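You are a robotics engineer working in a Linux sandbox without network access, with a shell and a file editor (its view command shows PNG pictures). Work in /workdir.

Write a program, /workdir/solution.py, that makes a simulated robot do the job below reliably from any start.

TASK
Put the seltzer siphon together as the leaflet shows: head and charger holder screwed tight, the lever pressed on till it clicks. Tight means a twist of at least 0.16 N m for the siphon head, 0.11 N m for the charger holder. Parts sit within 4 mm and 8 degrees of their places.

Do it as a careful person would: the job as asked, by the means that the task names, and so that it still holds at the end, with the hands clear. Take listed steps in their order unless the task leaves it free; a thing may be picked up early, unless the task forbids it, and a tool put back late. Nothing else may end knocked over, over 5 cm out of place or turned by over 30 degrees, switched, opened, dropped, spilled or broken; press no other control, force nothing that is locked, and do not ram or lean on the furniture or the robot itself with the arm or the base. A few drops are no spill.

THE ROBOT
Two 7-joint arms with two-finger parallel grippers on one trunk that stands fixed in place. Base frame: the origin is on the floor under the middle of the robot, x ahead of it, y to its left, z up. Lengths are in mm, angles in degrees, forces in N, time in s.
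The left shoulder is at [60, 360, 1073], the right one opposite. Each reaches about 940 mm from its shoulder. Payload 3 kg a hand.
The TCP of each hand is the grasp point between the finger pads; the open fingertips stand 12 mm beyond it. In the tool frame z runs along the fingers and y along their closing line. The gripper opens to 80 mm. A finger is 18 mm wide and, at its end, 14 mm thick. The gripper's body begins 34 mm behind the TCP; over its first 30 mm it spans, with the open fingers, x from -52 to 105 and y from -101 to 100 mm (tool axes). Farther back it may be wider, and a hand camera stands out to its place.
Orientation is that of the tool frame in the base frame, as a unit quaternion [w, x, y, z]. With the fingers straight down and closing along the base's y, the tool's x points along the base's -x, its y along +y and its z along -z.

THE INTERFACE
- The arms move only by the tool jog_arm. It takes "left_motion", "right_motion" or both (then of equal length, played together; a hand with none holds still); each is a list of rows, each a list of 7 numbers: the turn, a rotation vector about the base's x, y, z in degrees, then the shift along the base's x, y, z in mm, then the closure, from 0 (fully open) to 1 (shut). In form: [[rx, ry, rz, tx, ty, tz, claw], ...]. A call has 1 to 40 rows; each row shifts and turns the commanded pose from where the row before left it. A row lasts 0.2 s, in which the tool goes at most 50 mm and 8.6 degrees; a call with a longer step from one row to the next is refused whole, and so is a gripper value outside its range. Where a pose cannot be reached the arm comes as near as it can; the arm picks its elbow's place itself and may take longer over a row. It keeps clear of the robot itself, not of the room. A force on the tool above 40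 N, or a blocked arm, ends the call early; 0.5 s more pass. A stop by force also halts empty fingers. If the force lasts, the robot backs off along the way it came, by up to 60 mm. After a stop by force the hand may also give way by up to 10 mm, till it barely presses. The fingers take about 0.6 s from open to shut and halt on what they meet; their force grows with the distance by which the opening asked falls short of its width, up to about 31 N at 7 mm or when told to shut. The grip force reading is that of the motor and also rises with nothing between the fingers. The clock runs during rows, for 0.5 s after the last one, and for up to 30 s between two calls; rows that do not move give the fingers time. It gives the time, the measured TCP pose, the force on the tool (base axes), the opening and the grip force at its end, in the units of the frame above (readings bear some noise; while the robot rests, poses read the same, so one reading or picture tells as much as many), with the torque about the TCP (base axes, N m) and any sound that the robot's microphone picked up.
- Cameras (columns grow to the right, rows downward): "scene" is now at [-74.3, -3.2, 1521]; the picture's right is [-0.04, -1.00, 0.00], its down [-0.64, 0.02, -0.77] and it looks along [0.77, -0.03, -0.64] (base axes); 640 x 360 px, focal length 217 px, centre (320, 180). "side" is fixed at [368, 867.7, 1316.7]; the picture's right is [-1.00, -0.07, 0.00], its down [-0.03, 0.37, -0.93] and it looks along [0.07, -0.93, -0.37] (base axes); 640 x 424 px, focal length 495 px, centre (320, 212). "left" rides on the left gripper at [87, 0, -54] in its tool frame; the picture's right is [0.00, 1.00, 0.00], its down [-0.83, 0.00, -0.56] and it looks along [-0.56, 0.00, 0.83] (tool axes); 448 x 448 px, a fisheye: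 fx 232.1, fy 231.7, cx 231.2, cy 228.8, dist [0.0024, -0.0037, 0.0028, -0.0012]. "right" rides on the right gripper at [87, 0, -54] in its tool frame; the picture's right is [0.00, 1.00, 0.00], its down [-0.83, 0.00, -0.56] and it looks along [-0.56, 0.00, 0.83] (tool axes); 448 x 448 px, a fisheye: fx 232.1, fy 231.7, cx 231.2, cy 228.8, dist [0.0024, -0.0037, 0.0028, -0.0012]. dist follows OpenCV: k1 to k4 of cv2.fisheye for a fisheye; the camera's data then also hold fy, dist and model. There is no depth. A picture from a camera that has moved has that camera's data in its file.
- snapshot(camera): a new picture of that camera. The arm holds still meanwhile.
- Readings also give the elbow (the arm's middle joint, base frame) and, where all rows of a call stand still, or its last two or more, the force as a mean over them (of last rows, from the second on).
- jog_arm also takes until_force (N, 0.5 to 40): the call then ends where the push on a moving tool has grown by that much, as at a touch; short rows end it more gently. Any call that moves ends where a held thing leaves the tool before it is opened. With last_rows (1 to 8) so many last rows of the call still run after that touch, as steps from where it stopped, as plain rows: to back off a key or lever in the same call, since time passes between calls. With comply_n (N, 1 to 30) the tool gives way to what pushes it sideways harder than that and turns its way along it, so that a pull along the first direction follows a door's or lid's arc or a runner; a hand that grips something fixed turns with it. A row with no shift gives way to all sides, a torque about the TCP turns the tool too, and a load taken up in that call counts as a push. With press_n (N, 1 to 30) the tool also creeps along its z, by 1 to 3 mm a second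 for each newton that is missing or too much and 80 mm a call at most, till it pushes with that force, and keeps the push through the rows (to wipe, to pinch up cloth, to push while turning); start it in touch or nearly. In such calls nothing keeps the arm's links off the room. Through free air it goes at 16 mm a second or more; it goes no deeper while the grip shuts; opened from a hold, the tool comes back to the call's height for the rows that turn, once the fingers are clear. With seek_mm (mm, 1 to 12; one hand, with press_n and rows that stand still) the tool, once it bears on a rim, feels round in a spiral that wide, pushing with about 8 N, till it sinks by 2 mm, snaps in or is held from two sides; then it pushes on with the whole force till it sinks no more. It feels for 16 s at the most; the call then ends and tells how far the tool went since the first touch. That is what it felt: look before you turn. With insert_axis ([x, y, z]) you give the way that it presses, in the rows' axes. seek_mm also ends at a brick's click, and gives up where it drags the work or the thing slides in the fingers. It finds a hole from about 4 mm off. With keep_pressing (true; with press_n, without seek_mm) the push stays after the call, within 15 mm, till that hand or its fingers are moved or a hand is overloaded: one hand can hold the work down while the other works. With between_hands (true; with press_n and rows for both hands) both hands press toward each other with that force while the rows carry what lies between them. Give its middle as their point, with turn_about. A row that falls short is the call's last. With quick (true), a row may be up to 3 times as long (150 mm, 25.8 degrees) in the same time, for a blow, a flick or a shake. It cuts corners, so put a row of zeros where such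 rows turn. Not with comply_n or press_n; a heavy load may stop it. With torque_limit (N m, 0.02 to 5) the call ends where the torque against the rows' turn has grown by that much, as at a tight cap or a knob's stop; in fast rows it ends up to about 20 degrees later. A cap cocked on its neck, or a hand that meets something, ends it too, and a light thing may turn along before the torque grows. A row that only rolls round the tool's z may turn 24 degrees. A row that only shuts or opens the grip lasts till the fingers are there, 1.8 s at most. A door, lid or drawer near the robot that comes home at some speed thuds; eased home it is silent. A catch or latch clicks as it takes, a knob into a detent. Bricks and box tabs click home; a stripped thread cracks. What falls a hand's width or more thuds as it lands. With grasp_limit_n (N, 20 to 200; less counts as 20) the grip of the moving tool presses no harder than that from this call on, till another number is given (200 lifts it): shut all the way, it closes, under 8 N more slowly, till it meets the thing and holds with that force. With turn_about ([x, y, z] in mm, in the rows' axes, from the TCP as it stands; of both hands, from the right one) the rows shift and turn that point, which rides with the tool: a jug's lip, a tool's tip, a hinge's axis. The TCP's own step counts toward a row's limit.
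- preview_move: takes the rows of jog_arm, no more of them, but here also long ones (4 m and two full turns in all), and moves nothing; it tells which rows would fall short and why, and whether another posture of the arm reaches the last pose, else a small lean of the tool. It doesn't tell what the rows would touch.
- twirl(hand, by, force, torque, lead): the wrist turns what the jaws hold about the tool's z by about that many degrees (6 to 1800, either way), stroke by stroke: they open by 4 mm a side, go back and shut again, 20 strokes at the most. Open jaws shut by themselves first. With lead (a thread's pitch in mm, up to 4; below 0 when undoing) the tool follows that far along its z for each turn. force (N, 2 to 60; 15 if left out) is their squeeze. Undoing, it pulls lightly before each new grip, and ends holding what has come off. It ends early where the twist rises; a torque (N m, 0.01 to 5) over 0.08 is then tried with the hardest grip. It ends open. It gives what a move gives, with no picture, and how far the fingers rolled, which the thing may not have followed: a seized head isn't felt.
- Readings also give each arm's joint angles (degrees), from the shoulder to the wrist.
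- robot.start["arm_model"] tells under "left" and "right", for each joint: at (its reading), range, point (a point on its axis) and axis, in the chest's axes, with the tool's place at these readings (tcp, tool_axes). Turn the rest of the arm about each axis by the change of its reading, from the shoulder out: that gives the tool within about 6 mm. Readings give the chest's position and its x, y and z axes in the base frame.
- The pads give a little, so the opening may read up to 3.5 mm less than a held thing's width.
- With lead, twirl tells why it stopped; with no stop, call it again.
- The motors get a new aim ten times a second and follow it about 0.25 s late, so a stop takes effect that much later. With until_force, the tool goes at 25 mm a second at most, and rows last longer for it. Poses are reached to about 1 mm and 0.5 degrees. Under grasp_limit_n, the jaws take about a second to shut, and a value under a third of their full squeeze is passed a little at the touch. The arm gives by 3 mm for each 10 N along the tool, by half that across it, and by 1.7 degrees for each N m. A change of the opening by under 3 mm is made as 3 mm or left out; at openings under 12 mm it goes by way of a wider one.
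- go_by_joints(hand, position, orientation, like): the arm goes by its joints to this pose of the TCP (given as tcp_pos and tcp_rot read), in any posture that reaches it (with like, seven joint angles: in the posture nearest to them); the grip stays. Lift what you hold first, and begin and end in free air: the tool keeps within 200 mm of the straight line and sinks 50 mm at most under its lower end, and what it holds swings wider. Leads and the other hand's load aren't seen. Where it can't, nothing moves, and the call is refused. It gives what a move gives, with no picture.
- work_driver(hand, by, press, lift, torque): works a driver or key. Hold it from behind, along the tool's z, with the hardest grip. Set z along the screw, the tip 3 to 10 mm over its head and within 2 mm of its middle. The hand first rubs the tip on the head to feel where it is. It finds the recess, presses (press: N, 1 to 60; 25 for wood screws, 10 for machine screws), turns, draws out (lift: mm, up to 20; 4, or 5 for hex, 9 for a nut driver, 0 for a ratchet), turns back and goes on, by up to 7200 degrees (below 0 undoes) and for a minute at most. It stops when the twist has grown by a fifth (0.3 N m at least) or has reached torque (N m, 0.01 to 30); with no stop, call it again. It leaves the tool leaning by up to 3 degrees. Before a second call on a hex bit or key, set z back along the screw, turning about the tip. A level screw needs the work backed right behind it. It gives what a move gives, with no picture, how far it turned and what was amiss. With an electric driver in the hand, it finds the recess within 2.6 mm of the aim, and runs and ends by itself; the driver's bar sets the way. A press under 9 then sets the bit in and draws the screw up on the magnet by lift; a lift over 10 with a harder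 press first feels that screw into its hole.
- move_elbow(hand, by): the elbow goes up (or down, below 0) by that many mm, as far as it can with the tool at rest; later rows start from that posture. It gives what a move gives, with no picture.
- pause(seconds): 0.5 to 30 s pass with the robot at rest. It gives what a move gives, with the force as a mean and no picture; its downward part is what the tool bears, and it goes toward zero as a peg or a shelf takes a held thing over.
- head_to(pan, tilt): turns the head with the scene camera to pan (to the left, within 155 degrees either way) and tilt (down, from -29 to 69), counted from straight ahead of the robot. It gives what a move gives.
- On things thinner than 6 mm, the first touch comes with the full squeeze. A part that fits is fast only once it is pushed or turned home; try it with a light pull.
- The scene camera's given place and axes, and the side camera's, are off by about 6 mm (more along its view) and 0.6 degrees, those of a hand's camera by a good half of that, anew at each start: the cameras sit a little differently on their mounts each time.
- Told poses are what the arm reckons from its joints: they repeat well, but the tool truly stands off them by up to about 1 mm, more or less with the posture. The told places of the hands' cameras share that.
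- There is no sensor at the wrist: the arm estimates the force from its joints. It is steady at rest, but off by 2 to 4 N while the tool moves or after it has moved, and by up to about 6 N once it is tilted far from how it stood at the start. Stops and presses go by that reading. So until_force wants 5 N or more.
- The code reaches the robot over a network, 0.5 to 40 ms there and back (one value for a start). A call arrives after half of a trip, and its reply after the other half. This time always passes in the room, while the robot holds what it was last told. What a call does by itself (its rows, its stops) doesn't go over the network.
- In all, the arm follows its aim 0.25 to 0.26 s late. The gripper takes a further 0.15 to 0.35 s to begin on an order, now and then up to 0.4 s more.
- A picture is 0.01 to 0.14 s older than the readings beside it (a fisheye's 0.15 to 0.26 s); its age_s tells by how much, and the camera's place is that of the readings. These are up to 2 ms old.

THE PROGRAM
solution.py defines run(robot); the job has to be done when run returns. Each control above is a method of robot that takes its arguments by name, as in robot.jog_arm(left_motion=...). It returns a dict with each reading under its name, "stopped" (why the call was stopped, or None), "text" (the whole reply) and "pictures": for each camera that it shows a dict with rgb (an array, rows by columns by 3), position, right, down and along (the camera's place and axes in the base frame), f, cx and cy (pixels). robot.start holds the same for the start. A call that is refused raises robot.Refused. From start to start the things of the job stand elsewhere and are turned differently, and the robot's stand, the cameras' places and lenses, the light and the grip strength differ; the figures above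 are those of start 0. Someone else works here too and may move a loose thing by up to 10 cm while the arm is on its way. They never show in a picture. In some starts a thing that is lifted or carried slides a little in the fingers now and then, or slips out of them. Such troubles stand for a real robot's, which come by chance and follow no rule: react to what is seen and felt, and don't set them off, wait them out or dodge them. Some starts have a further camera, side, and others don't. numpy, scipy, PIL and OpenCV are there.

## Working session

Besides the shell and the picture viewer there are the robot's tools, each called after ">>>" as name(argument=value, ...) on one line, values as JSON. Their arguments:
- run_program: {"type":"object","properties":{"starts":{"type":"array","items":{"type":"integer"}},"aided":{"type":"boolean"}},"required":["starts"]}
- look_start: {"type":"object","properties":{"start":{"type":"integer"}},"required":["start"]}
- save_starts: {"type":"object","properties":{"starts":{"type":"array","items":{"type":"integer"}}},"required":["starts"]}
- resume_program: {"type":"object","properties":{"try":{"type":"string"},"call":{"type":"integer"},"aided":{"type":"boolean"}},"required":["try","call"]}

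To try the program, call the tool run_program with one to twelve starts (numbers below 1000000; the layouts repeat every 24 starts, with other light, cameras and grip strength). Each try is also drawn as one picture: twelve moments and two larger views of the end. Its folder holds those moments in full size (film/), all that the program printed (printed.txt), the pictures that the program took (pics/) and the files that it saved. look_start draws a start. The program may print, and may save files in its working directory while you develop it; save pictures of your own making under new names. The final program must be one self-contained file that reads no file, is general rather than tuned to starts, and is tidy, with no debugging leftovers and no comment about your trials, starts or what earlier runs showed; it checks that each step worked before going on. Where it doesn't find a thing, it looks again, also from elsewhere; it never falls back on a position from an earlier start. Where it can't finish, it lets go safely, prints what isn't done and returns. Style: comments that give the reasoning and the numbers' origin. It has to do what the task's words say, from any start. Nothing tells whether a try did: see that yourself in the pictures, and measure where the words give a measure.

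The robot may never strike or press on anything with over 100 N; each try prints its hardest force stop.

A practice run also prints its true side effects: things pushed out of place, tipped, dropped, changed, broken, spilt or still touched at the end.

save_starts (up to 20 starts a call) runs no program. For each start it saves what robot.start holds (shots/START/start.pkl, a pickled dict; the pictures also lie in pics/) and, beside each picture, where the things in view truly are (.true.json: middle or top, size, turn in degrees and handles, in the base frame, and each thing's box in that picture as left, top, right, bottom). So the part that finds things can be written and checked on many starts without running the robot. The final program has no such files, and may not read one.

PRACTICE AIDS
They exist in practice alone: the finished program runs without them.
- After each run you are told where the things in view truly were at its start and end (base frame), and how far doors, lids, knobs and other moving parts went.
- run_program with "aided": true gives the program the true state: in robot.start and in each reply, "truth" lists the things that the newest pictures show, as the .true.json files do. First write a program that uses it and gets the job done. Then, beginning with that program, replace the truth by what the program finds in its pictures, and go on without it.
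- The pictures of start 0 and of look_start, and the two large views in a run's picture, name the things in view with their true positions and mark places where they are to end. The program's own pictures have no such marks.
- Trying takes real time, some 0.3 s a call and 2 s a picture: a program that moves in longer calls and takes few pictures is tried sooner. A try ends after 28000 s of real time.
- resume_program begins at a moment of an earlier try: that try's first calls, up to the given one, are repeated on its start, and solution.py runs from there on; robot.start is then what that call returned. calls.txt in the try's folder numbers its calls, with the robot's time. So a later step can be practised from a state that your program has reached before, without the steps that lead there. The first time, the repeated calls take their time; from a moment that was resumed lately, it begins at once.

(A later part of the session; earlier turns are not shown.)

View /workdir/runs/045_start157/film.png

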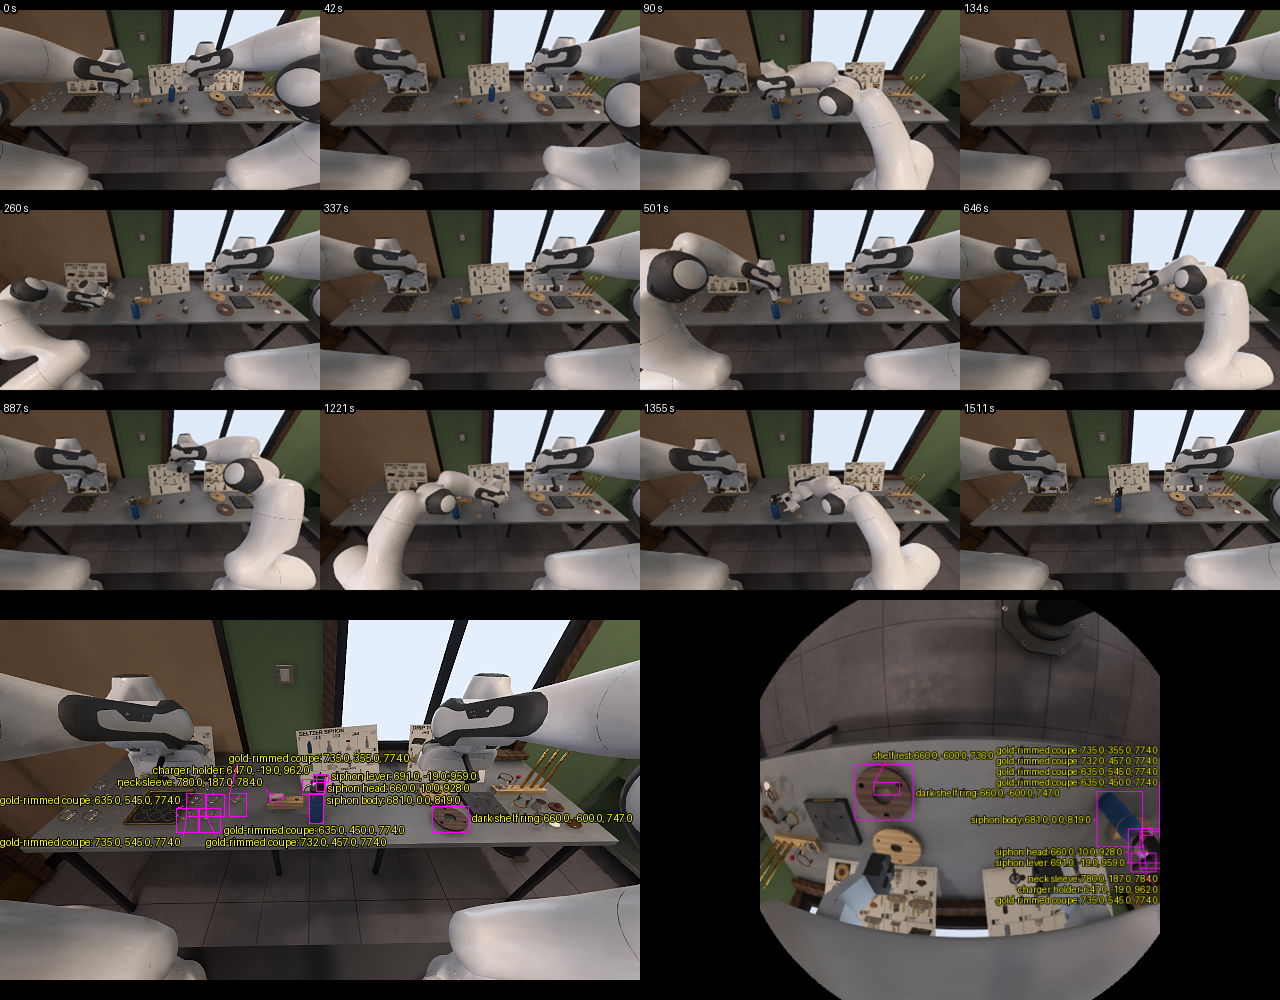

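```bash
cd /workdir; cat src/b_shapes.py src/c_vision.py
```

```text
# ---------------------------------------------------------------------------- shapes

GREY, BLACK, BLUE, RED, BRASS, WOOD = range(6)


class Solid:
    """A polygon (counterclockwise) spun round z or, if a width is given, drawn out along y.

    It carries samples of its edges with the normals of the two faces that meet there. Seen
    from a camera, a sample is on the outline if only one of the two faces the camera.
    """
    FACETS = 48  # the outline of a round piece is then right to 0.2 % of its radius
    CELL = 0.25

    def __init__(self, stuff, polygon, pose=np.eye(4), width=None):
        self.stuff, self.pose, self.width = stuff, pose, width
        self.undo = inverse(pose)
        corners = np.array(polygon, float)
        self.low = corners.min(0) - 1
        cells = np.round((corners - self.low) / self.CELL).astype(np.int32)
        if width is None:
            cells[corners[:, 0] == 0, 0] = 0
        section = np.zeros(cells.max(0)[::-1] + 5, np.uint8)
        # Shrunk by half a millimetre, so that a ray that grazes the solid passes.
        self.section = cv2.erode(cv2.fillPoly(section, [cells], 1), np.ones((5, 5))) > 0
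        sides = np.roll(corners, -1, 0) - corners
        normals = unit(sides[:, ::-1] * [1, -1])
        rows = []
        for corner, side, after, before in zip(corners, sides, normals, np.roll(normals, 1, 0)):
            sharp = before @ side < 0 and before @ after < 0.8
            in_bore = width is None and min(before[0], after[0]) < -0.1
            along = corner + self.spread(length(side))[:, None] * side
            sampler = self.spun if width is None else self.drawn
            rows += sampler(corner, along, unit(side), before, after, (sharp, in_bore, 0))
        rows = np.vstack([np.hstack(np.broadcast_arrays(*row)) for row in rows]).reshape(-1, 5, 3)
        self.marks = rows[:, 4, :2] > 0
        self.samples = rows[:, :4] @ pose[:3, :3].T  # point, tangent and the two normals
        self.samples[:, 0] += pose[:3, 3]

    @staticmethod
    def spread(span):
        count = math.ceil(span / 2.5)
        return (np.arange(count) + 0.5) / count

    def spun(self, corner, along, tangent, before, after, marks):
        def ring(pair, count, phase=0.0):
            angle = (np.arange(count) + phase) * 2 * np.pi / count
            return np.c_[pair[0] * np.cos(angle), pair[0] * np.sin(angle), np.full(count, pair[1])]

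        n = self.FACETS
        rows = [(ring(point, n), ring(tangent, n), ring(after, n, -0.5), ring(after, n, 0.5), 0)
                for point in along if point[0] > 0]
        if corner[0] > 0:
            n = 4 * math.ceil(corner[0] * 0.8)
            rows.append((ring(corner, n), ring((1, 0), n, n / 4), ring(before, n), ring(after, n),
                         marks))
        return rows

    def drawn(self, corner, along, tangent, before, after, marks):
        def lifted(pairs, y=0.0):
            return np.insert(np.atleast_2d(pairs), 1, 0.0, axis=1) + np.outer(y, (0, 1, 0))

        across = (self.spread(self.width) - 0.5) * self.width
        rows = [(lifted(corner, across), (0, 1, 0), lifted(before), lifted(after), marks)]
        rows += [(lifted(point, across[1::2]), (0, 1, 0), lifted(after), lifted(after), 0)
                 for point in along[1::2]]
        return rows + [(lifted(along, end * self.width / 2), lifted(tangent), lifted(after),
                        (0, end, 0), (1, 0, 0)) for end in (-1, 1)]

    def holds(self, points):
        x, y, z = carried(self.undo, points).T
        flat = np.c_[np.hypot(x, y) if self.width is None else x, z]
        cell = np.clip(((flat - self.low) / self.CELL + 0.5).astype(int), 0,
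                       np.array(self.section.shape[::-1]) - 1)
        inside = self.section[cell[:, 1], cell[:, 0]]
        return inside if self.width is None else inside & (abs(y) < self.width / 2 - 0.5)


class Shape:
    def __init__(self, *solids, trusted=None):
        self.solids = solids
        samples = np.concatenate([solid.samples for solid in solids])
        self.low, self.high = samples[:, 0].min(0), samples[:, 0].max(0)
        self.middle, self.top = (self.low + self.high) / 2, self.high * UP
        mixed = np.random.default_rng(0).permutation(len(samples))  # any first few are then fair
        if trusted:
            mixed = mixed[trusted(samples[mixed, 0])]
        self.samples, self.points = samples[mixed], samples[mixed, 0]
        self.sharp, self.in_bore = np.concatenate([solid.marks for solid in solids])[mixed].T
        self.stuff = np.concatenate([[solid.stuff] * len(solid.marks) for solid in solids])[mixed]

    def hides(self, points, eye):
        """Which of the points have this shape between them and the eye (all in its frame)."""
        rays = unit(eye - points) + 1e-9
        # Only the stretch of a ray inside the bounding box is walked, in steps of 1.2 mm.
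        cuts = np.sort([(self.low - points) / rays, (self.high - points) / rays], axis=0)
        enter = np.maximum(cuts[0].max(1), 0)
        leave = np.minimum(cuts[1].min(1), length(eye - points))
        steps = np.arange(0.6, length(self.high - self.low), 1.2)
        ray, step = np.nonzero(steps < (leave - enter)[:, None])
        probes = points[ray] + rays[ray] * (enter[ray] + steps[step])[:, None]
        hidden = np.zeros(len(points), bool)
        for solid in self.solids if len(ray) else ():
            hidden[ray[solid.holds(probes)]] = True
        return hidden


def rod(radius, low, high, bore=0.0):
    return [(bore, low), (radius, low), (radius, high), (bore, high)]


# The sizes are measured on the parts. Each has its origin on its axis, at the end that
# points down in the finished siphon. The head has its spout along x and its socket along y;
# the lever's bar points along -x, so on the siphon both are turned alike, as in the leaflet.
SOCKET = 39.6
BELLY = Solid(BLUE, [(0, 0), (31, 0), (31, 122.5), (29.7, 131.5), (27.2, 140), (17, 156), (0, 156)])
SHAPES = {
    "belly": Shape(BELLY),
    "bottle": Shape(BELLY, Solid(GREY, rod(17, 156, 177.6, 14.3))),
    "sleeve": Shape(
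        Solid(GREY, [(8.4, 0), (12.75, 0), (12.75, 55), (16.5, 55), (16.5, 59), (8.4, 59)])),
    "seal": Shape(Solid(RED, rod(16, 0, 5, 5.5))),
    "tube": Shape(
        Solid(GREY, [(0, 0), (4, 0), (4, 159.5), (13.6, 159.5), (13.6, 162), (5.9, 162),
                     (5.9, 177.6), (0, 177.6)])),
    "head": Shape(
        Solid(BLACK, rod(24, 1.3, 15, 22)),
        Solid(GREY, [(18, 0), (23.6, 0), (23.8, 15), (23, 37), (20.5, 45.8), (14, 53.6), (0, 53.6),
                     (0, 15), (18, 15)]),
        Solid(BRASS, rod(3.4, 53.6, 63.5)),
        Solid(BRASS, [(0, 17.3), (11.9, 17.3), (11.9, 49.2), (10, 49.2), (10, 22), (0, 22)],
              shift(y=SOCKET)),
        Solid(GREY, rod(4.1, 20, 47), shift(z=37) @ turn(y=90)),
        Solid(GREY, rod(4.3, 0, 23.5), shift(46, 0, 37) @ turn(y=146))),
    "lever": Shape(
        Solid(BLACK, [(0, 0), (9.5, 0), (9.5, 13), (7.4, 16.8), (0, 16.8)]),
        Solid(BLACK, [(-51, 0.8), (-7, 0.8), (-7, 10.2), (-51, 10.2)], width=12.2)),
    "charger": Shape(
        Solid(BRASS, [(0, 0), (4.1, 0), (4.1, 8.5), (8.8, 19), (8.8, 57), (7, 61.5), (4, 64.2),
                      (0, 65)])),
    "holder": Shape(
        Solid(BLACK, [(13.4, 0), (15.6, 0), (15.6, 49), (11, 57), (0, 57), (0, 52), (13.4, 47)])),
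    "rack": Shape(Solid(WOOD, [(-85, 0), (85, 0), (85, 40), (-85, 40)], width=50)),
    "peg": Shape(
        Solid(WOOD, [(0, 0), (20, 0), (20, 6), (9, 6), (9, 20), (4, 20), (4, 27), (0, 27)])),
}
# A finger, with x outward from the face of its pad and z as in the tool frame. Only the
# outer part of the black pad has edges that show against any background.
FINGER = Shape(
    Solid(BLACK, [(0, -4.8), (9, -4.8), (9, 10), (0, 10)], width=18.4),
    Solid(GREY, [(9.2, 10), (9.2, -8), (17, -21), (17, -40), (25, -40), (25, -21), (14, -4),
                 (14, 10)], width=18),
    trusted=lambda points: abs(points[:, 0] - 6) < 3.1)
# The gripper's body, as far as it can get into a camera's way.
PALM = Shape(Solid(GREY, [(-22, -105), (22, -105), (22, -33), (-22, -33)], width=204))


class Body:
    """A thing with a pose: in the base frame or, while a hand has it, in that tool's frame."""

    def __init__(self, shape, pose, hand=None):
        self.shape, self.pose, self.hand = shape, pose, hand

    @property
    def middle(self):
        return carried(self.pose, self.shape.middle)

    def covers(self, point):
        """Whether the point lies over or under the body, or within 8 mm of that."""
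        return length(carried(self.pose, self.shape.points)[:, :2] - point[:2]).min() < 8


def cloud(bodies):
    return np.vstack([np.empty((0, 3))]
                     + [carried(body.pose, body.shape.points[:900]) for body in bodies])

# ---------------------------------------------------------------------------- pictures

# Brightness, red against green and yellow against blue, from R, G and B.
TONES = np.array([[0.3, 0.59, 0.11], [1, -1, 0], [0.5, 0.5, -1]], np.float32)
# The way in which each stuff differs from what is usually around it: in those tones, or in
# how yellow it is for its brightness. That tells the outline of brass from its highlights.
CONTRAST = np.array([[0, 0, 0, 0], [-1, 0, 0, 0], [-0.2, -0.3, -0.9, 0], [0, 1, 0.2, 0],
                     [0, 0, 0, 0.5], [0.2, 0.3, 1, 0]], np.float32)


def ramp(value, low, high):
    return np.clip((value - low) / (high - low), 0, 1)


def likeness(tones, stuff):
    """How much colours (with the bench at brightness 1 and neutral) look like a stuff, 0 to 1."""
    light = tones[..., 0]
    red, yellow = tones[..., 1] / (light + 0.15), tones[..., 2] / (light + 0.15)
    plain = ramp(np.hypot(red, yellow), 0.4, 0.22)
    if stuff == BLUE:
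        return ramp(-yellow, 0.25, 0.5)
    if stuff == RED:
        return ramp(red - 0.6 * np.maximum(yellow, 0), 0.15, 0.35)
    if stuff in (BRASS, WOOD):
        return ramp(yellow, 0.15, 0.35) * ramp(red - yellow, 0.1, -0.05)
    return ramp(light, 0.9, 0.65) * plain if stuff == BLACK else plain


def read_at(image, pixels, outside=0.0):
    flat = pixels.reshape(-1, 2).astype(np.float32)
    padded = np.resize(flat, (len(flat) // 1024 + 1, 1024, 2))  # remap takes no long rows
    values = cv2.remap(image, padded, None, cv2.INTER_LINEAR, borderValue=outside)
    return values.reshape(-1, *image.shape[2:])[:len(flat)].reshape(
        pixels.shape[:-1] + image.shape[2:])


def camera_pose(data):
    pose = shift(*data["position"])
    pose[:3, :3] = Rotation.from_matrix(
        np.c_[data["right"], data["down"], data["along"]]).as_matrix()
    return pose


class Picture:
    """A hand camera's picture, with the poses that both tools had when it was taken."""

    def __init__(self, data, hand, mount, tools, openings, grey):
        self.data, self.hand, self.mount, self.tools = data, hand, mount, tools
        self.fingers = {name: [Body(FINGER, turn(z=way) @ shift(x=openings[name] / 2), name)
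                               for way in (90, -90)] for name in HANDS}
        self.grippers = [body for name in HANDS
                         for body in self.fingers[name] + [Body(PALM, np.eye(4), name)]]
        rgb = np.asarray(data["rgb"], np.float32)
        # The bench is grey and fills most of its plane: it gives exposure and white balance.
        # Seen more flatly than 20 degrees it mirrors the room; then the last grey has to do.
        bench = np.mgrid[560:920:12, -600:500:12, TABLE:TABLE + 1].reshape(3, -1).T
        bench = bench[unit(self.camera[:3, 3] - bench)[:, 2] > 0.34]
        bench = bench[self.shows(bench, self.grippers)]
        self.grey = np.median(read_at(rgb, self.project(bench)), 0) if len(bench) > 200 else grey
        self.tones = rgb / np.maximum(self.grey, 8, dtype=np.float32) @ TONES.T
        self.slopes = {}

    @property
    def camera(self):
        return self.tools[self.hand].pose @ self.mount.pose

    def pose_of(self, body):
        return body.pose if body.hand is None else self.tools[body.hand].pose @ body.pose

    def project(self, points):
        data, local = self.data, carried(inverse(self.camera), points)
        off = np.hypot(local[..., 0], local[..., 1]) + 1e-9
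        angle = np.arctan2(off, local[..., 2])
        bent = angle * np.polyval([*data["dist"][::-1], 1], np.minimum(angle, 1.3) ** 2)
        return (local[..., :2] * (bent / off)[..., None] * (data["f"], data["fy"])
                + (data["cx"], data["cy"]))

    def shows(self, points, bodies=()):
        """Which points lie inside the picture and are not hidden by one of the bodies."""
        pixels = self.project(points)
        rows, columns = self.data["rgb"].shape[:2]
        seen = ((pixels > 4) & (pixels < (columns - 5, rows - 5))).all(1)
        # The fisheye's image circle ends 1.1 rad off its axis.
        seen &= length(pixels - (self.data["cx"], self.data["cy"])) < 1.06 * self.data["f"]
        for body in bodies:
            undo = inverse(self.pose_of(body))
            seen[seen] = ~body.shape.hides(carried(undo, points[seen]),
                                           carried(undo, self.camera[:3, 3]))
        return seen

    def clear(self, bodies=()):
        """An image that is 1 where the camera looks past the grippers and these bodies."""
        image = np.zeros(self.tones.shape[:2], np.float32)
        cv2.circle(image, (round(self.data["cx"]), round(self.data["cy"])),
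                   round(1.06 * self.data["f"]), 1, -1)
        for body in [*self.grippers, *bodies]:
            for solid in body.shape.solids:
                points = carried(self.pose_of(body), solid.samples[::7, 0])
                pixels = self.project(points)[unit(points - self.camera[:3, 3])
                                              @ self.camera[:3, 2] > 0.1]
                if len(pixels):
                    cv2.fillConvexPoly(image, cv2.convexHull(pixels.astype(np.int32)), 0)
        return cv2.erode(image, np.ones((7, 7)))

    def slope(self, blur):
        if blur not in self.slopes:
            soft = cv2.GaussianBlur(self.tones, (0, 0), blur)
            soft = np.dstack([soft, soft[..., 2] / (soft[..., 0] + 0.15)])
            gain = 1.25 * math.hypot(blur, 1.0)  # so that a step gives about its own height
            self.slopes[blur] = [cv2.Sobel(soft, -1, 1 - way, way, ksize=1) * gain
                                 for way in (0, 1)]
        return self.slopes[blur]


class Outline:
    """The edges of a body that a picture should show."""

    def __init__(self, picture, body, others=(), most=400):
        self.picture, self.body = picture, body
        shape, pose = body.shape, picture.pose_of(body)
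        sight = unit(carried(inverse(pose), picture.camera[:3, 3]) - shape.points)
        facing = np.einsum("nkj,nj->nk", shape.samples[:, 2:], sight)
        border = (facing[:, 0] * facing[:, 1] < 0) & ~shape.in_bore
        self.blockers = [*picture.grippers, body, *(other for other in others if other is not body)]
        self.face = np.flatnonzero((facing.min(1) > 0.45) & ~shape.sharp)
        chosen = np.flatnonzero(border | (shape.sharp & (facing.max(1) > 0)))[:most]
        chosen = chosen[picture.shows(carried(pose, shape.points[chosen]), self.blockers)]
        self.points = carried(pose, shape.points[chosen])
        self.pixels = picture.project(self.points)
        # flow[n, j] is how far sample n moves in the picture for 1 mm along base axis j.
        self.flow = (picture.project(self.points[:, None] + 0.1 * np.eye(3))
                     - self.pixels[:, None]) * 10
        tangent, one, two = np.einsum("nkj,njp->knp", shape.samples[chosen, 1:] @ pose[:3, :3].T,
                                      self.flow)
        self.normal = unit(tangent[:, ::-1] * (1, -1))
        self.normal *= np.where((self.normal * (one + two)).sum(1) < 0, -1, 1)[:, None]
        self.border, self.stuff = border[chosen], shape.stuff[chosen]
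        # Samples closer together than 2 px share their evidence; creases are less sure.
        self.weight = np.minimum(length(tangent) * 1.2, 1) * np.where(self.border, 1, 0.6)
        # An edge may be off by a pixel or, from close by, by most of a millimetre.
        away = length(self.points - picture.camera[:3, 3])
        self.doubt = np.maximum(0.8 * picture.data["f"] / away, 1)

    def strength(self, pixels, blur):
        """How well the picture shows each sample's edge at pixels[..., n, :]."""
        across = sum(read_at(slope, pixels) * self.normal[:, way, None].astype(np.float32)
                     for way, slope in enumerate(self.picture.slope(blur)))
        any_step = length(across * np.float32([1, 0.7, 0.7, 0]))
        right_step = np.maximum(-(across * CONTRAST[self.stuff]).sum(-1), 0)
        return np.where(self.border & (self.stuff != GREY),
                        np.minimum(any_step, 2 * right_step + 0.15 * any_step), any_step)

    def edges(self, reach):
        """The offsets (outward, in doubts) and clearness (0 to 1) of the edges near each sample."""
        offsets = np.arange(-reach - 0.5, reach + 0.6, 0.5)
        probes = self.pixels + np.outer(offsets, self.doubt)[..., None] * self.normal
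        profile = self.strength(probes, 0.7)
        before, peak, after = profile[:-2], profile[1:-1], profile[2:]
        is_peak = (peak > before) & (peak >= after)
        nudge = 0.25 * (after - before) / np.maximum(2 * peak - before - after, 1e-6)
        clearness = is_peak * peak ** 2 / (peak ** 2 + 0.1 ** 2 + (0.35 * peak.max(0)) ** 2)
        return offsets[1:-1, None] + nudge * is_peak, clearness

    def colours(self):
        """The likeness of the body's visible faces to their stuffs, and those stuffs."""
        face = self.face[:150]
        points = carried(self.picture.pose_of(self.body), self.body.shape.points[face])
        seen = self.picture.shows(points, self.blockers)
        tones = read_at(self.picture.tones, self.picture.project(points[seen]))
        stuff = self.body.shape.stuff[face][seen]
        return np.choose(stuff, [likeness(tones, each) for each in range(6)]), stuff


class Play:
    """A way in which bodies may be off together: spreads along and about a pivot's axes."""

    def __init__(self, bodies, spread, pivot=None):
        self.bodies, self.spread = bodies, np.array(spread, float)
        self.pivot = Body(None, shift(*bodies[0].pose[:3, 3]) if pivot is None else pivot,
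                          bodies[0].hand)
        self.first = [body.pose for body in bodies]

    def set(self, amounts):
        step = amounts * self.spread
        move = self.pivot.pose @ shift(*step[:3]) @ turn(*step[3:]) @ inverse(self.pivot.pose)
        for body, first in zip(self.bodies, self.first):
            body.pose = move @ first

    def flow(self, outline):
        """How far each sample moves in its picture for one spread of each of the six ways."""
        picture, body = outline.picture, outline.body
        sign = (int(body in self.bodies or picture.tools.get(body.hand) in self.bodies)
                - int(picture.mount in self.bodies or picture.tools[picture.hand] in self.bodies))
        pivot = picture.pose_of(self.pivot)
        axes, arms = pivot[:3, :3].T, outline.points - pivot[:3, 3]
        moves = np.concatenate([np.broadcast_to(axes, (len(arms), 3, 3)),
                                np.radians(np.cross(axes, arms[:, None]))], 1)
        return sign * moves @ outline.flow * self.spread[:, None]


def fit(pictures, bodies, plays, others=(), reaches=(6, 3, 2)):
    """Moves things within their plays till the bodies' outlines lie on the pictures' edges.

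    Each sample is drawn to the clear edges within reach (px), ever more to the nearest one.
    """
    amounts = np.zeros(6 * len(plays))
    for reach in reaches:
        outlines = [Outline(picture, body, [*bodies, *others])
                    for picture in pictures for body in bodies]
        outlines += [Outline(picture, finger) for picture in pictures
                     for finger in picture.fingers[picture.hand]
                     if any(picture.mount in play.bodies for play in plays)]
        outlines = [outline for outline in outlines if len(outline.points)]
        if not outlines:
            return
        rates = np.vstack([np.hstack([np.einsum("nkp,np->nk", play.flow(outline), outline.normal)
                                      for play in plays]) / outline.doubt[:, None]
                           for outline in outlines])
        offsets, clearness = np.concatenate([outline.edges(reach) for outline in outlines], -1)
        weight = np.concatenate([outline.weight for outline in outlines])
        step = np.zeros_like(amounts)
        for width in np.geomspace(reach / 2, max(reach / 5, 0.6), 12):
            share = clearness * np.exp(-0.5 * ((offsets - rates @ step) / width) ** 2)
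            total = share.sum(0) + 1e-9
            pull = rates.T * (weight * total / (total + 0.25))
            step = np.linalg.solve(pull @ rates + np.eye(len(step)),
                                   pull @ ((share * offsets).sum(0) / total) - amounts)
        amounts += step
        for play, own in zip(plays, amounts.reshape(-1, 6)):
            play.set(own)


def agreement(pictures, body, others=()):
    """How well the pictures bear out the body's outline and its colours, from 0 to 1.

    The outline has to show on all sides: one long edge of something else is not enough.
    """
    found, due, likes, stuffs = np.zeros(6), np.zeros(6), [], []
    for picture in pictures:
        outline = Outline(picture, body, others)
        if len(outline.points):
            offsets, clearness = outline.edges(2)
            hit = (ramp(clearness, 0.15, 0.7) * ramp(abs(offsets), 1.8, 0.6)).max(0)
            weight = outline.weight * np.where(outline.border, 1, 0.2)
            outward = np.einsum("njp,np->jn", outline.flow, outline.normal)
            sector = np.floor(np.arctan2(outward[1], outward[0]) * 3 / np.pi).astype(int) % 6
            found += np.bincount(sector, weight * hit, 6)
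            due += np.bincount(sector, weight, 6)
        like, stuff = outline.colours()
        likes, stuffs = np.r_[likes, like], np.r_[stuffs, stuff]
    if due.sum() < 8:
        return 0.0
    edges = np.average(np.sqrt(found / (due + 1e-9)), weights=np.sqrt(due)) ** 2
    shares = [likes[stuffs == each].mean() for each in set(stuffs) if (stuffs == each).sum() > 5]
    return edges * ramp(min(shares, default=0.0), 0.05, 0.5)


# Agreements: parts get 0.5 to 0.95, shadows and other things up to about 0.4, bare bench 0.2.
# A part that is taken to lie in a wrong way can still get 0.65.
STILL_THERE, FOUND, LIKELY, SURE = 0.33, 0.42, 0.7, 0.78

# Evenly strewn points in a six-sided box (steps of square roots of primes never line up).
STREWN = (np.arange(4000)[:, None] * np.sqrt([2, 3, 5, 7, 11, 13]) + 0.5) % 1 * 2 - 1


def search(pictures, bodies, play, others=(), count=400):
    """Sets the play to the best of many tries within its spreads, and returns its score.

    This gets within reach of fit(). bodies(picture) lists what is looked for in a picture.
    """
    tries = STREWN[:count]
    scores, due = np.zeros(count), 5.0
    for picture in pictures:
        for body in bodies(picture):
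            outline = Outline(picture, body, others, most=90)
            if len(outline.points):
                pixels = outline.pixels + np.tensordot(tries, play.flow(outline), (1, 1))
                strength = outline.strength(pixels, 1.5)
                weight = outline.weight * np.where(outline.border, 1, 0.5)
                scores += strength / (strength + 0.25) @ weight
                due += weight.sum()
    play.set(tries[scores.argmax()])
    return scores.max() / due
```

```bash
cd /workdir; cat src/d_find.py; sed -n 1,228p src/f_bench.py
```

```text
# ---------------------------------------------------------------------------- finding things

STEP = 4.0
BENCH_X, BENCH_Y = np.arange(450, 1040, STEP), np.arange(-760, 560, STEP)


def bench_plane(height):
    return np.stack(np.broadcast_arrays(BENCH_X[:, None], BENCH_Y, height), -1)


def grounded(name, pose):
    """The pose, shifted so that the thing touches the bench and has its middle over the origin."""
    shape = SHAPES[name]
    lowest = carried(pose, shape.points)[:, 2].min()
    return shift(*-carried(pose, shape.middle)[:2], TABLE - lowest) @ pose


def resting(name, tilt=0.0, side=0.0):
    """The pose of a thing on the bench that leans toward this side of its own."""
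    return grounded(name, turn(y=tilt) @ turn(z=-side))


# The ways in which things come to rest: the faces of their convex hulls that lie under their
# middles of weight. The head can lie on any two of spout, socket, pin and skirt.
RESTS = {name: [resting(name, *way) for way in ways] for name, ways in {
    "belly": [(0, 0)], "bottle": [(0, 0)], "rack": [(0, 0)], "seal": [(0, 0), (90, 0)],
    "tube": [(86.6, 0)], "charger": [(90, 0)],
    "sleeve": [(0, 0), (86.1, 0), (180, 0)], "holder": [(90, 0), (0, 0), (180, 0)],
    "head": [(0, 0), (45, 50), (92, 165), (98, -71), (131, -61), (151, 25)],
    "lever": [(0, 0), (96, 94), (96, -94), (171, 180)]}.items()}
SEAL_ON_PEG = shift(z=20)
IN_RACK = {"tube": [shift(z=6)], "sleeve": [shift(-55, 0, 20), shift(55, 0, 20)]}
SET_UP = {"seal": [SEAL_ON_PEG @ resting("seal")], "charger": [resting("charger")]}
# The flat seal and the long tube readily end up leaning on another thing, or up on the rack.
PROPPED = {"seal": [resting("seal", tilt) for tilt in (18, 45, 72)] + [shift(z=TABLE + 40)],
           "tube": [resting("tube", tilt) for tilt in (73, 100, 58, 115, 43, 28)]}
# The tube can also hang by its flange from the rim of the seal, outside the bottle.
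HANGING = [turn(z=yaw) @ shift(41, 0, 28) @ turn(y=-5) for yaw in range(0, 360, 10)]

# What gives each thing away: its stuff, and the middle and radius of the patch made of it.
SIGNS = {"belly": (BLUE, (0, 0, 80), 31), "bottle": (BLUE, (0, 0, 80), 31),
         "rack": (WOOD, (0, 0, 30), 40), "seal": (RED, (0, 0, 3), 15),
         "head": (BRASS, (0, SOCKET, 36), 11), "charger": (BRASS, (0, 0, 38), 9),
         "holder": (BLACK, (0, 0, 28), 18), "lever": (BLACK, (-18, 0, 6), 12),
         "sleeve": (GREY, (0, 0, 32), 18), "tube": (GREY, (0, 0, 100), 9)}


def laid_on_plane(pictures, images, height):
    """The pictures' images on a level plane: NaN where it is out of sight or seen too flatly."""
    plane = bench_plane(height)
    return np.array([np.where(unit(picture.camera[:3, 3] - plane)[..., 2] > 0.42,
                              read_at(image, picture.project(plane), np.nan), np.nan)
                     for picture, image in zip(pictures, images)])


def busy(picture):
    """An image of where the picture shows an edge or a colour, as bare bench doesn't."""
    image = length(np.hypot(*picture.slope(0.7))[..., :3]) > 0.16
    image |= likeness(cv2.GaussianBlur(picture.tones, (0, 0), 1), GREY) < 0.7
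    return cv2.dilate(image.astype(np.float32), np.ones((3, 3)))


def patches(picture, stuff, others):
    """An image of where the stuff may be: NaN where known things are in the way."""
    like = busy(picture) if stuff == GREY else likeness(picture.tones, stuff)
    if stuff == BLACK:
        # It counts where it stands out from what is around, which a shadow doesn't.
        light = cv2.GaussianBlur(picture.tones[..., 0], (0, 0), 1) + 0.02
        around = cv2.morphologyEx(light, cv2.MORPH_CLOSE,
                                  cv2.getStructuringElement(cv2.MORPH_ELLIPSE, (35, 35)))
        like = like * ramp(np.log(around / light), 0.2, 0.45)
    return np.where(picture.clear(others) > 0, like, np.nan).astype(np.float32)


def suspects(pictures, images, height, radius, longest, taken):
    """The middles of patches on which the images agree at this height, the best one first.

    Left out are long rims, what lies over or under one of the points that are taken, and
    what is too far off for either arm.
    """
    layers, plane = laid_on_plane(pictures, images, height), bench_plane(height)
    like = (np.nansum(layers, 0) / (np.isfinite(layers).sum(0) + 0.5)) ** 2
    like *= KDTree(taken[:, :2]).query(plane[..., :2], distance_upper_bound=8)[0] > 7
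    like *= np.min([length(plane - shoulder) for shoulder in SHOULDERS.values()], 0) < 1000
    size = radius / STEP
    patch = ndimage.gaussian_filter(like, 0.6 * size) - ndimage.gaussian_filter(like, 2 * size)
    while patch.max() > 0.03:
        blobs = ndimage.label(patch > 0.4 * patch.max())[0]
        blob = blobs == blobs.flat[patch.argmax()]
        if np.ptp(plane[blob], axis=0).max() < longest:
            yield np.average(plane[blob], 0, patch[blob])
        patch[ndimage.binary_dilation(blob, iterations=round(size))] = 0


def best_views(pictures, body, others, count):
    """The pictures that show the body largest and least hidden."""
    def merit(picture):
        points = carried(picture.pose_of(body), body.shape.points[:30])
        seen = picture.shows(points, [*picture.grippers, *others]).mean()
        return seen ** 2 / length(points[0] - picture.camera[:3, 3])

    merits = [merit(picture) for picture in pictures]
    return [pictures[n] for n in np.argsort(merits)[::-1][:count] if merits[n] > 0.3 * max(merits)]


def is_round(name, pose):
    """Whether turning the part about the vertical changes nothing."""
    return name not in ("head", "lever", "rack") and abs(pose[2, 2]) > 0.95


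def guesses(name, rest, point, pictures, others):
    """Rough poses for a part that has its patch at this point: the turns that suit the edges."""
    pivot, centred = shift(*point), shift(*-carried(rest, SIGNS[name][1])) @ rest
    views = best_views(pictures, Body(SHAPES[name], pivot @ centred), others, 2)
    slack, tries = 0.3 * np.ptp(carried(rest, SHAPES[name].points)[:, 0]) + 3, []
    for yaw in [0] if is_round(name, rest) else range(0, 360, 20):
        body = Body(SHAPES[name], pivot @ turn(z=yaw) @ centred)
        for share in (1, 0.3):
            spread = share * np.array([slack, 8, 0, 0, 0, 11])
            play = Play([body], spread, body.pose @ inverse(centred))
            score = search(views, lambda _, body=body: [body], play, count=int(30 * share * slack))
        tries.append((score, body.pose))
    # The ends of a long part look much alike, so the runners-up get their chance.
    return [pose for _, pose in sorted(tries, key=lambda each: -each[0])[:4]]


NO_MATCH, SCORE = (None, 0.0), operator.itemgetter(1)  # a match is a body and its agreement


def rolled_over(lever):
    """The poses that the lever may have where it lies, with its bar pointing the same way."""
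    spot = shift(*lever.middle[:2]) @ turn(z=heading(lever.pose[:3, 0]))
    return [spot @ turn(z=-heading(rest[:3, 0])) @ rest for rest in RESTS["lever"]]


def right_side_up(pictures, lever, others):
    """How well the pictures bear out that the lever's bore points up, or doesn't (0 to 1).

    The outline is much the same either way, but the bore has a fifth of its rim's brightness.
    Close views tell nothing: the glossy hub then mirrors the dark gripper.
    """
    half, votes = lever.shape.top / 2, []
    rings = np.multiply.outer((1.5, 7), AROUND) + carried(lever.pose, half) + half
    for picture in pictures:
        if (picture.camera[2, 3] - rings[0, 0, 2] > 110
                and picture.shows(rings[1], [*picture.grippers, *others]).all()):
            middle, rim = np.median(read_at(picture.tones[..., 0], picture.project(rings)), 1)
            hollow = ramp(middle / max(rim, 0.01), 0.7, 0.3)
            votes.append(hollow if lean(lever.pose) > 150 else 1 - hollow)
    return np.mean(votes) if votes else 1.0


def settled(name, pose, pictures, others, slack=3.0):
    """The part fitted to the pictures near a pose, and how well they bear it out (0 to 1)."""
    body = Body(SHAPES[name], pose)
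    views = best_views(pictures, body, others, 4)
    spread = np.array([1, 1, 0, 0, 0, 0 if is_round(name, pose) else 1.5])
    search(views, lambda _: [body], Play([body], slack * spread, shift(*body.middle)), others)
    # In a flat view, the arm's small error in height would pass for a large one in distance.
    spread[2] = 0.3
    fit(views, [body], [Play([body], 2 * spread, shift(*body.middle))], others, (3, 2))
    score = agreement(views, body, others)
    if name == "lever":
        score *= right_side_up(views, body, others)
    body.pose[2, 3] = pose[2, 3]
    return body, score


def propped(name, pose, pictures, others):
    """Like settled(), but height and lean are open too."""
    body = Body(SHAPES[name], pose)
    views = best_views(pictures, body, others, 4)
    angle = min(math.degrees(30 / length(body.shape.high - body.shape.low)), 18)
    spread = np.array([8, 8, 8, angle, angle, angle])
    for share in (1, 0.4):
        search(views, lambda _: [body], Play([body], share * spread, shift(*body.middle)), others,
               4000)
    fit(views, [body], [Play([body], spread / 4, shift(*body.middle))], others, (3, 2))
    return body, agreement(views, body, others) * (cloud([body])[:, 2].min() > TABLE - 4)


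def find(name, rests, pictures, others, clutter, fitted=settled):
    """The best match for the part anywhere on the bench, in one of these ways to rest.

    Glassware has edges enough to suit any outline, so a match amid the clutter counts less.
    """
    stuff, sign, radius = SIGNS[name]
    alike = [] if stuff in (RED, BLUE) else others  # what could be taken for the part
    images = [patches(picture, stuff, alike) for picture in pictures]
    taken, crowd = np.vstack([cloud(alike), clutter[clutter[:, 2] < TABLE + 30]]), KDTree(clutter)
    longest = length(SHAPES[name].high - SHAPES[name].low) + 30
    points = [suspects(pictures, images, carried(rest, sign)[2], radius, longest, taken)
              for rest in rests]
    best = NO_MATCH
    for _ in range(6):
        for rest, point in zip(rests, [next(each, None) for each in points]):
            for pose in () if point is None else guesses(name, rest, point, pictures, others):
                body, score = fitted(name, pose, pictures, others)
                amid = np.mean(crowd.query(cloud([body])[:100])[0] < 14)
                best = max(best, (body, score - 0.35 * ramp(amid, 0.3, 0.5)), key=SCORE)
        if SCORE(best) > SURE:
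            break
    return best


def front_edge(pictures):
    """The x at which the bench begins: the strongest line across its plane, near the robot."""
    layers = laid_on_plane(pictures, [picture.tones[..., 0] for picture in pictures], TABLE)
    steps = np.clip(layers[:, 2:] - layers[:, :-2], -0.2, 0.2)[:, BENCH_X[1:-1] < 680]
    lines = np.nansum(steps, (0, 2)) / (np.isfinite(steps).sum((0, 2)) + 200)
    return BENCH_X[1 + abs(lines).argmax()]


def strangers(pictures, known, edge):
    """Points that fill whatever else stands on the bench, and some of the air around it.

    A point is taken where nearly all pictures are busy.
    """
    images = [patches(picture, GREY, known) for picture in pictures]
    heights, taken = TABLE + np.arange(4, 100, 6), []
    for height in heights:
        layers = laid_on_plane(pictures, images, height)
        taken.append(np.nansum(layers, 0) > np.maximum(0.9 * np.isfinite(layers).sum(0), 1.5))
    lumps = ndimage.label(np.array(taken) & (BENCH_X[:, None] > edge + 30), np.ones((3, 3, 3)))[0]
    real = (lumps > 0) & (np.bincount(lumps.ravel()) > 40)[lumps]  # smaller lumps are chance
    points = np.array([bench_plane(height) for height in heights])[real]
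    return np.unique(np.round(points / 8), axis=0) * 8


# ---------------------------------------------------------------------------- knowing the bench

# Where each hand looks from (x, y) and the yaws of its pictures. Several yaws at one place
# tell how the camera sits on the hand.
STATIONS = {"left": [((690, 150), (75, 0, -100)), ((730, 0), (-160,))],
            "right": [((690, -330), (-75, 0, 100)), ((740, -170), (160,))]}
LOOKOUT = 1050.0  # the fingers then pass 45 mm over the finished siphon
LANDMARKS = ("bottle", "rack", "seal")  # plain to find even with a camera that is off
LOOSE = ("tube", "sleeve", "head", "holder", "charger", "lever")  # each masks the later ones
EXPECTED = 0.1  # what is added to a thing's agreement at a place where it is expected


class Bench(Rig):
    """Finds the things and keeps track of them."""

    def __init__(self, robot):
        super().__init__(robot)
        self.built, self.calibrated = ["bottle"], False
        self.grasps = {}  # each tool's pose in the frame of its part, as it took that
        self.clutter = np.empty((0, 3))  # the strangers from before any part could stray
        self.refuted = []  # parts as they were expected where a close look didn't show them

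    @property
    def siphon(self):
        return [self.things[name] for name in self.built if name in self.things]

    def tour(self, aside):
        """Pictures of the whole bench by the empty hands, a list for each station."""
        stations = []
        for hand in HANDS:
            if not self.held(hand):
                self.park(OTHER[hand])
                self.grip(hand, 80)
                for point, yaws in STATIONS[hand]:
                    stations.append([])
                    for yaw in yaws:
                        self.travel(hand, tool_pose((*np.add(point, aside), LOOKOUT), yaw), rest=2)
                        stations[-1] += self.look(hand)
                self.park(hand)
        return stations

    def survey(self, wanted):
        """Finds all things anew. While a wanted one is missing it looks again from elsewhere."""
        for aside in ((0, 0), (-80, -130), (-40, 130)):
            stations = self.tour(aside)
            pictures = sum(stations, [])
            if not self.calibrated:
                self.find_mounts(pictures)
            whole = len(stations) == 4  # one hand alone doesn't see all of the bench
            missing = [name for name in LANDMARKS if not self.spot(name, pictures, whole)]
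            self.adjust(stations, LANDMARKS)
            missing += [name for name in LOOSE if not self.spot(name, pictures, whole)]
            self.calibrated = True
            if whole:
                self.edge = front_edge(pictures)
                self.strangers = strangers(pictures, self.standing(), self.edge)
            if not (missing or len(self.clutter)):
                self.clutter = self.strangers
            if not set(missing) & {"bottle", *wanted}:
                break
        return missing

    def find_mounts(self, pictures):
        """A camera sits off its told place, mostly along its view. The fingers show how far."""
        for hand, mount in self.mounts.items():
            own = [picture for picture in pictures if picture.hand == hand]
            # The error of the tool's reading doesn't turn with the hand, so it averages out.
            mount.pose = self.told_mounts[hand] = np.mean(
                [inverse(each.tools[hand].pose) @ camera_pose(each.data) for each in own], 0)
            for picture in own:
                self.steady(picture)
            search(own, lambda picture: picture.fingers[picture.hand],
                   Play([mount], [10, 10, 14, 0, 0, 0], mount.pose), count=4000)
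            fit(own, [], [Play([mount], [3, 3, 6, 0.1, 0.1, 0.1], mount.pose)])

    def adjust(self, stations, names):
        """Fits these things to all pictures at once, and at first the cameras' mounts too."""
        bodies = [self.things[name] for name in names if self.things.get(name) in self.standing()
                  and name not in self.built[1:]]
        plays = [Play(self.siphon if body in self.siphon else [body], [3, 3, 0, 0, 0, 2])
                 for body in bodies]
        plays += [Play([picture.tools[picture.hand] for picture in station],
                       [0.5, 0.5, 0.5, 0.05, 0.05, 0.05]) for station in stations]
        if not self.calibrated:
            plays += [Play([mount], [3, 3, 3, 0.4, 0.4, 0.4]) for mount in self.mounts.values()]
        fit(sum(stations, []), bodies, plays, self.standing())

    def on_siphon(self, name):
        """Whether a part is known to be up on the bottle, rightly seated or not."""
        body = self.things.get(name)
        if name == "bottle" or body not in self.standing() or "bottle" not in self.things:
            return False
        top = carried(body.pose, body.shape.top) - self.things["bottle"].pose[:3, 3]
        return length(top[:2]) < 50 and top[2] > 170

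    def match(self, name, pictures):
        """Looks for a thing where it was or belongs, then lying anywhere, then propped up."""
        old = self.things.get(name)
        others = self.standing(old, *map(self.things.get, IN_RACK if name == "rack" else ()))
        if name == "bottle" and old is not None:
            name = "belly"  # the neck may be covered by now

        def best_of(poses):
            return max([NO_MATCH, *(settled(name, pose, pictures, others) for pose in poses)],
                       key=SCORE)

        poses = [] if old is None else [old.pose]
        if "rack" in self.things:
            poses += [self.things["rack"].pose @ place for place in IN_RACK.get(name, ())]
        body, score = best_of(poses)
        best = (body, score + EXPECTED) if score > FOUND else NO_MATCH
        if score < LIKELY:
            # At first a part is as it was laid out, since nothing can have fallen yet.
            rests = (SET_UP.get(name, []) + RESTS[name])[:None if self.calibrated else 1]
            best = max(best, find(name, rests, pictures, others, self.clutter), key=SCORE)
        usual = 0.9 if name == "seal" else LIKELY  # red shows so well that a near miss gets 0.8
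        if SCORE(best) < usual and self.calibrated and name in PROPPED:
            odd = find(name, PROPPED[name], pictures, others, self.clutter, propped)
            if name == "tube" and "seal" in self.built:
                odd = max(odd, best_of(self.things["bottle"].pose @ HANGING), key=SCORE)
            best = odd if SCORE(odd) > max(LIKELY, SCORE(best) + 0.05) else best
        return best if SCORE(best) > FOUND and not self.mirage(*best) else NO_MATCH

    def mirage(self, body, score):
        """Whether a weak match is one that has turned out to be something else before."""
        return score < LIKELY and any(length(old.middle - body.middle) < 5
                                      for old in self.refuted if old.shape is body.shape)

    def spot(self, name, pictures, forget):
        """Notes where a thing is. Tells whether that's known well enough without another look."""
        old = self.things.get(name)
        if name in self.built[1:] or self.on_siphon(name) or old is not None and old.hand:
            return True
        body, score = self.match(name, pictures)
        if name == "bottle" and old is not None:
            if body is not None:
                self.siphon_moved(body.pose[:3, 3] - old.pose[:3, 3], pictures)
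        elif body is not None:
            self.things[name] = body
            if name == "seal" and abs(body.pose[2] - SET_UP[name][0][2]).max() < 0.1:
                self.things["peg"] = Body(SHAPES["peg"], body.pose @ inverse(SEAL_ON_PEG))
        elif forget:
            self.things.pop(name, None)
        return score > FOUND + EXPECTED

    def siphon_moved(self, by, pictures):
        """The bottle is round, so only a head on it can tell whether it has been turned too."""
        bodies = [self.things[name] for name in ("bottle", *filter(self.on_siphon, self.things))]
        for body in bodies:
            body.pose = shift(*by) @ body.pose
        if "head" in self.built:
            head, others = self.things["head"], self.standing(self.things["head"])
            best = max((settled("head", head.pose @ turn(z=yaw), pictures, others, 6)
                        for yaw in range(0, 360, 15)), key=SCORE)[0]
            yaw = turn_between(head.pose, best.pose)[2]
            Play(bodies, [0, 0, 0, 0, 0, 1]).set(yaw)

    def refit(self, name, hand):
        """A thing's pose in a close picture by this hand, if it is still there."""
        old, pictures = self.things[name], self.look(hand)
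        body, score = settled(name, old.pose, pictures, self.standing(old))
        if name == "lever" and score < LIKELY:  # from afar its sides are hard to tell apart
            other, better = max((settled(name, pose, pictures, self.standing(old))
                                 for pose in rolled_over(body)), key=SCORE)
            if better > max(LIKELY, score + EXPECTED):
                body, score = other, better
            if length(turn_between(old.pose, body.pose)) > 45:
                self.things[name] = body
                raise Trouble("the lever lies on another side than it seemed to")
        if score >= STILL_THERE:
            return body.pose
        if name in self.built[1:]:
            return old.pose  # the other hand has the bottle; it only shows badly against the floor
        self.refuted.append(Body(old.shape, old.pose))
        raise Trouble(f"the {name} isn't where it was")

    def confirm(self, name, hand):
        """Takes a thing to be where this hand sees it, which makes up for that arm's own error."""
        change = self.refit(name, hand) @ inverse(self.things[name].pose)
        for body in self.siphon if name in self.built else [self.things[name]]:
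            body.pose = change @ body.pose

    def watch(self, hand, point, drop=0.0):
        """Brings this hand's camera to see the point from the side, across the other's view.

        It leaves room for the other hand to come down by drop.
        """
        theirs = self.pose(OTHER[hand])
        across = heading(point - (theirs @ self.mounts[OTHER[hand]].pose)[:3, 3])
        gripper = placed_balls(shift(z=-40) @ theirs, hand_balls(0)[10:])  # it will come lower
        off_axis = point - self.things["bottle"].pose[:3, 3]
        dark = any((body.shape.stuff == BLACK).all() for body in self.held(OTHER[hand]))
        tools, costs = [], []
        for yaw, away, up, tilt in itertools.product(
                -SIDE[hand] * np.arange(-20, 150, 20), (260, 330), (50, 110, 170), (25, 45)):
            ahead = turn(z=yaw)[:3, 0]
            eye = point - away * ahead + up * UP
            tools.append(tool_pose(eye, yaw, tilt) @ shift(*-self.mounts[hand].pose[:3, 3]))
            hidden = (ramp(gaps(gripper, np.linspace(point, eye, 30)), 12, -6)
                      + ramp(off_axis @ ahead, 0.4 * SOCKET, SOCKET))
            # Edges show best against the bench; the room behind may be as dark as a part.
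            behind = point + (point - eye) * (point[2] - TABLE) / up
            on_bench = self.edge + 30 < behind[0] < 1000 and abs(behind[1]) < 600
            costs.append(away / 50 + up / 300 + 3 * math.cos(math.radians(yaw - across)) ** 2
                         + 3 * hidden - (2.5 if dark else 1.2) * on_bench)
        costs = costs + jostling(placed_balls(np.array(tools), hand_balls(80)),
                                 self.balls(OTHER[hand]) - (0, 0, drop, 0))
        self.closure[hand] = 0.0
        self.travel(hand, tools[np.argmin(costs + self.rate(hand, tools, 80))], rest=2)

    def sight(self, hand, body=None):
        """Fits the siphon, and a part that the hand holds over it, to a picture by each hand.

        The result is true for the working arm: the watching one is taken to be the one that
        is off. Returns the pictures.
        """
        pictures = self.look(hand, OTHER[hand])
        siphon, others = self.siphon, list(self.things.values())
        watcher = Play([pictures[1].tools[OTHER[hand]]], [1.5, 1.5, 1.5, 0.2, 0.2, 0.2])
        search(pictures, lambda _: siphon, Play(siphon, [4, 4, 0, 0, 0, 0]), others)
        fit(pictures, siphon, [Play(siphon, [3, 3, 0, 0, 0, 3]), watcher], others, (4, 2, 2))
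        if agreement(pictures, self.things["bottle"], others) < FOUND:
            raise Trouble("the bottle isn't where it was")
        if body is not None and self.follow_slide(pictures, body) < STILL_THERE:
            raise Trouble("the part can't be made out in the fingers")
        return pictures
```

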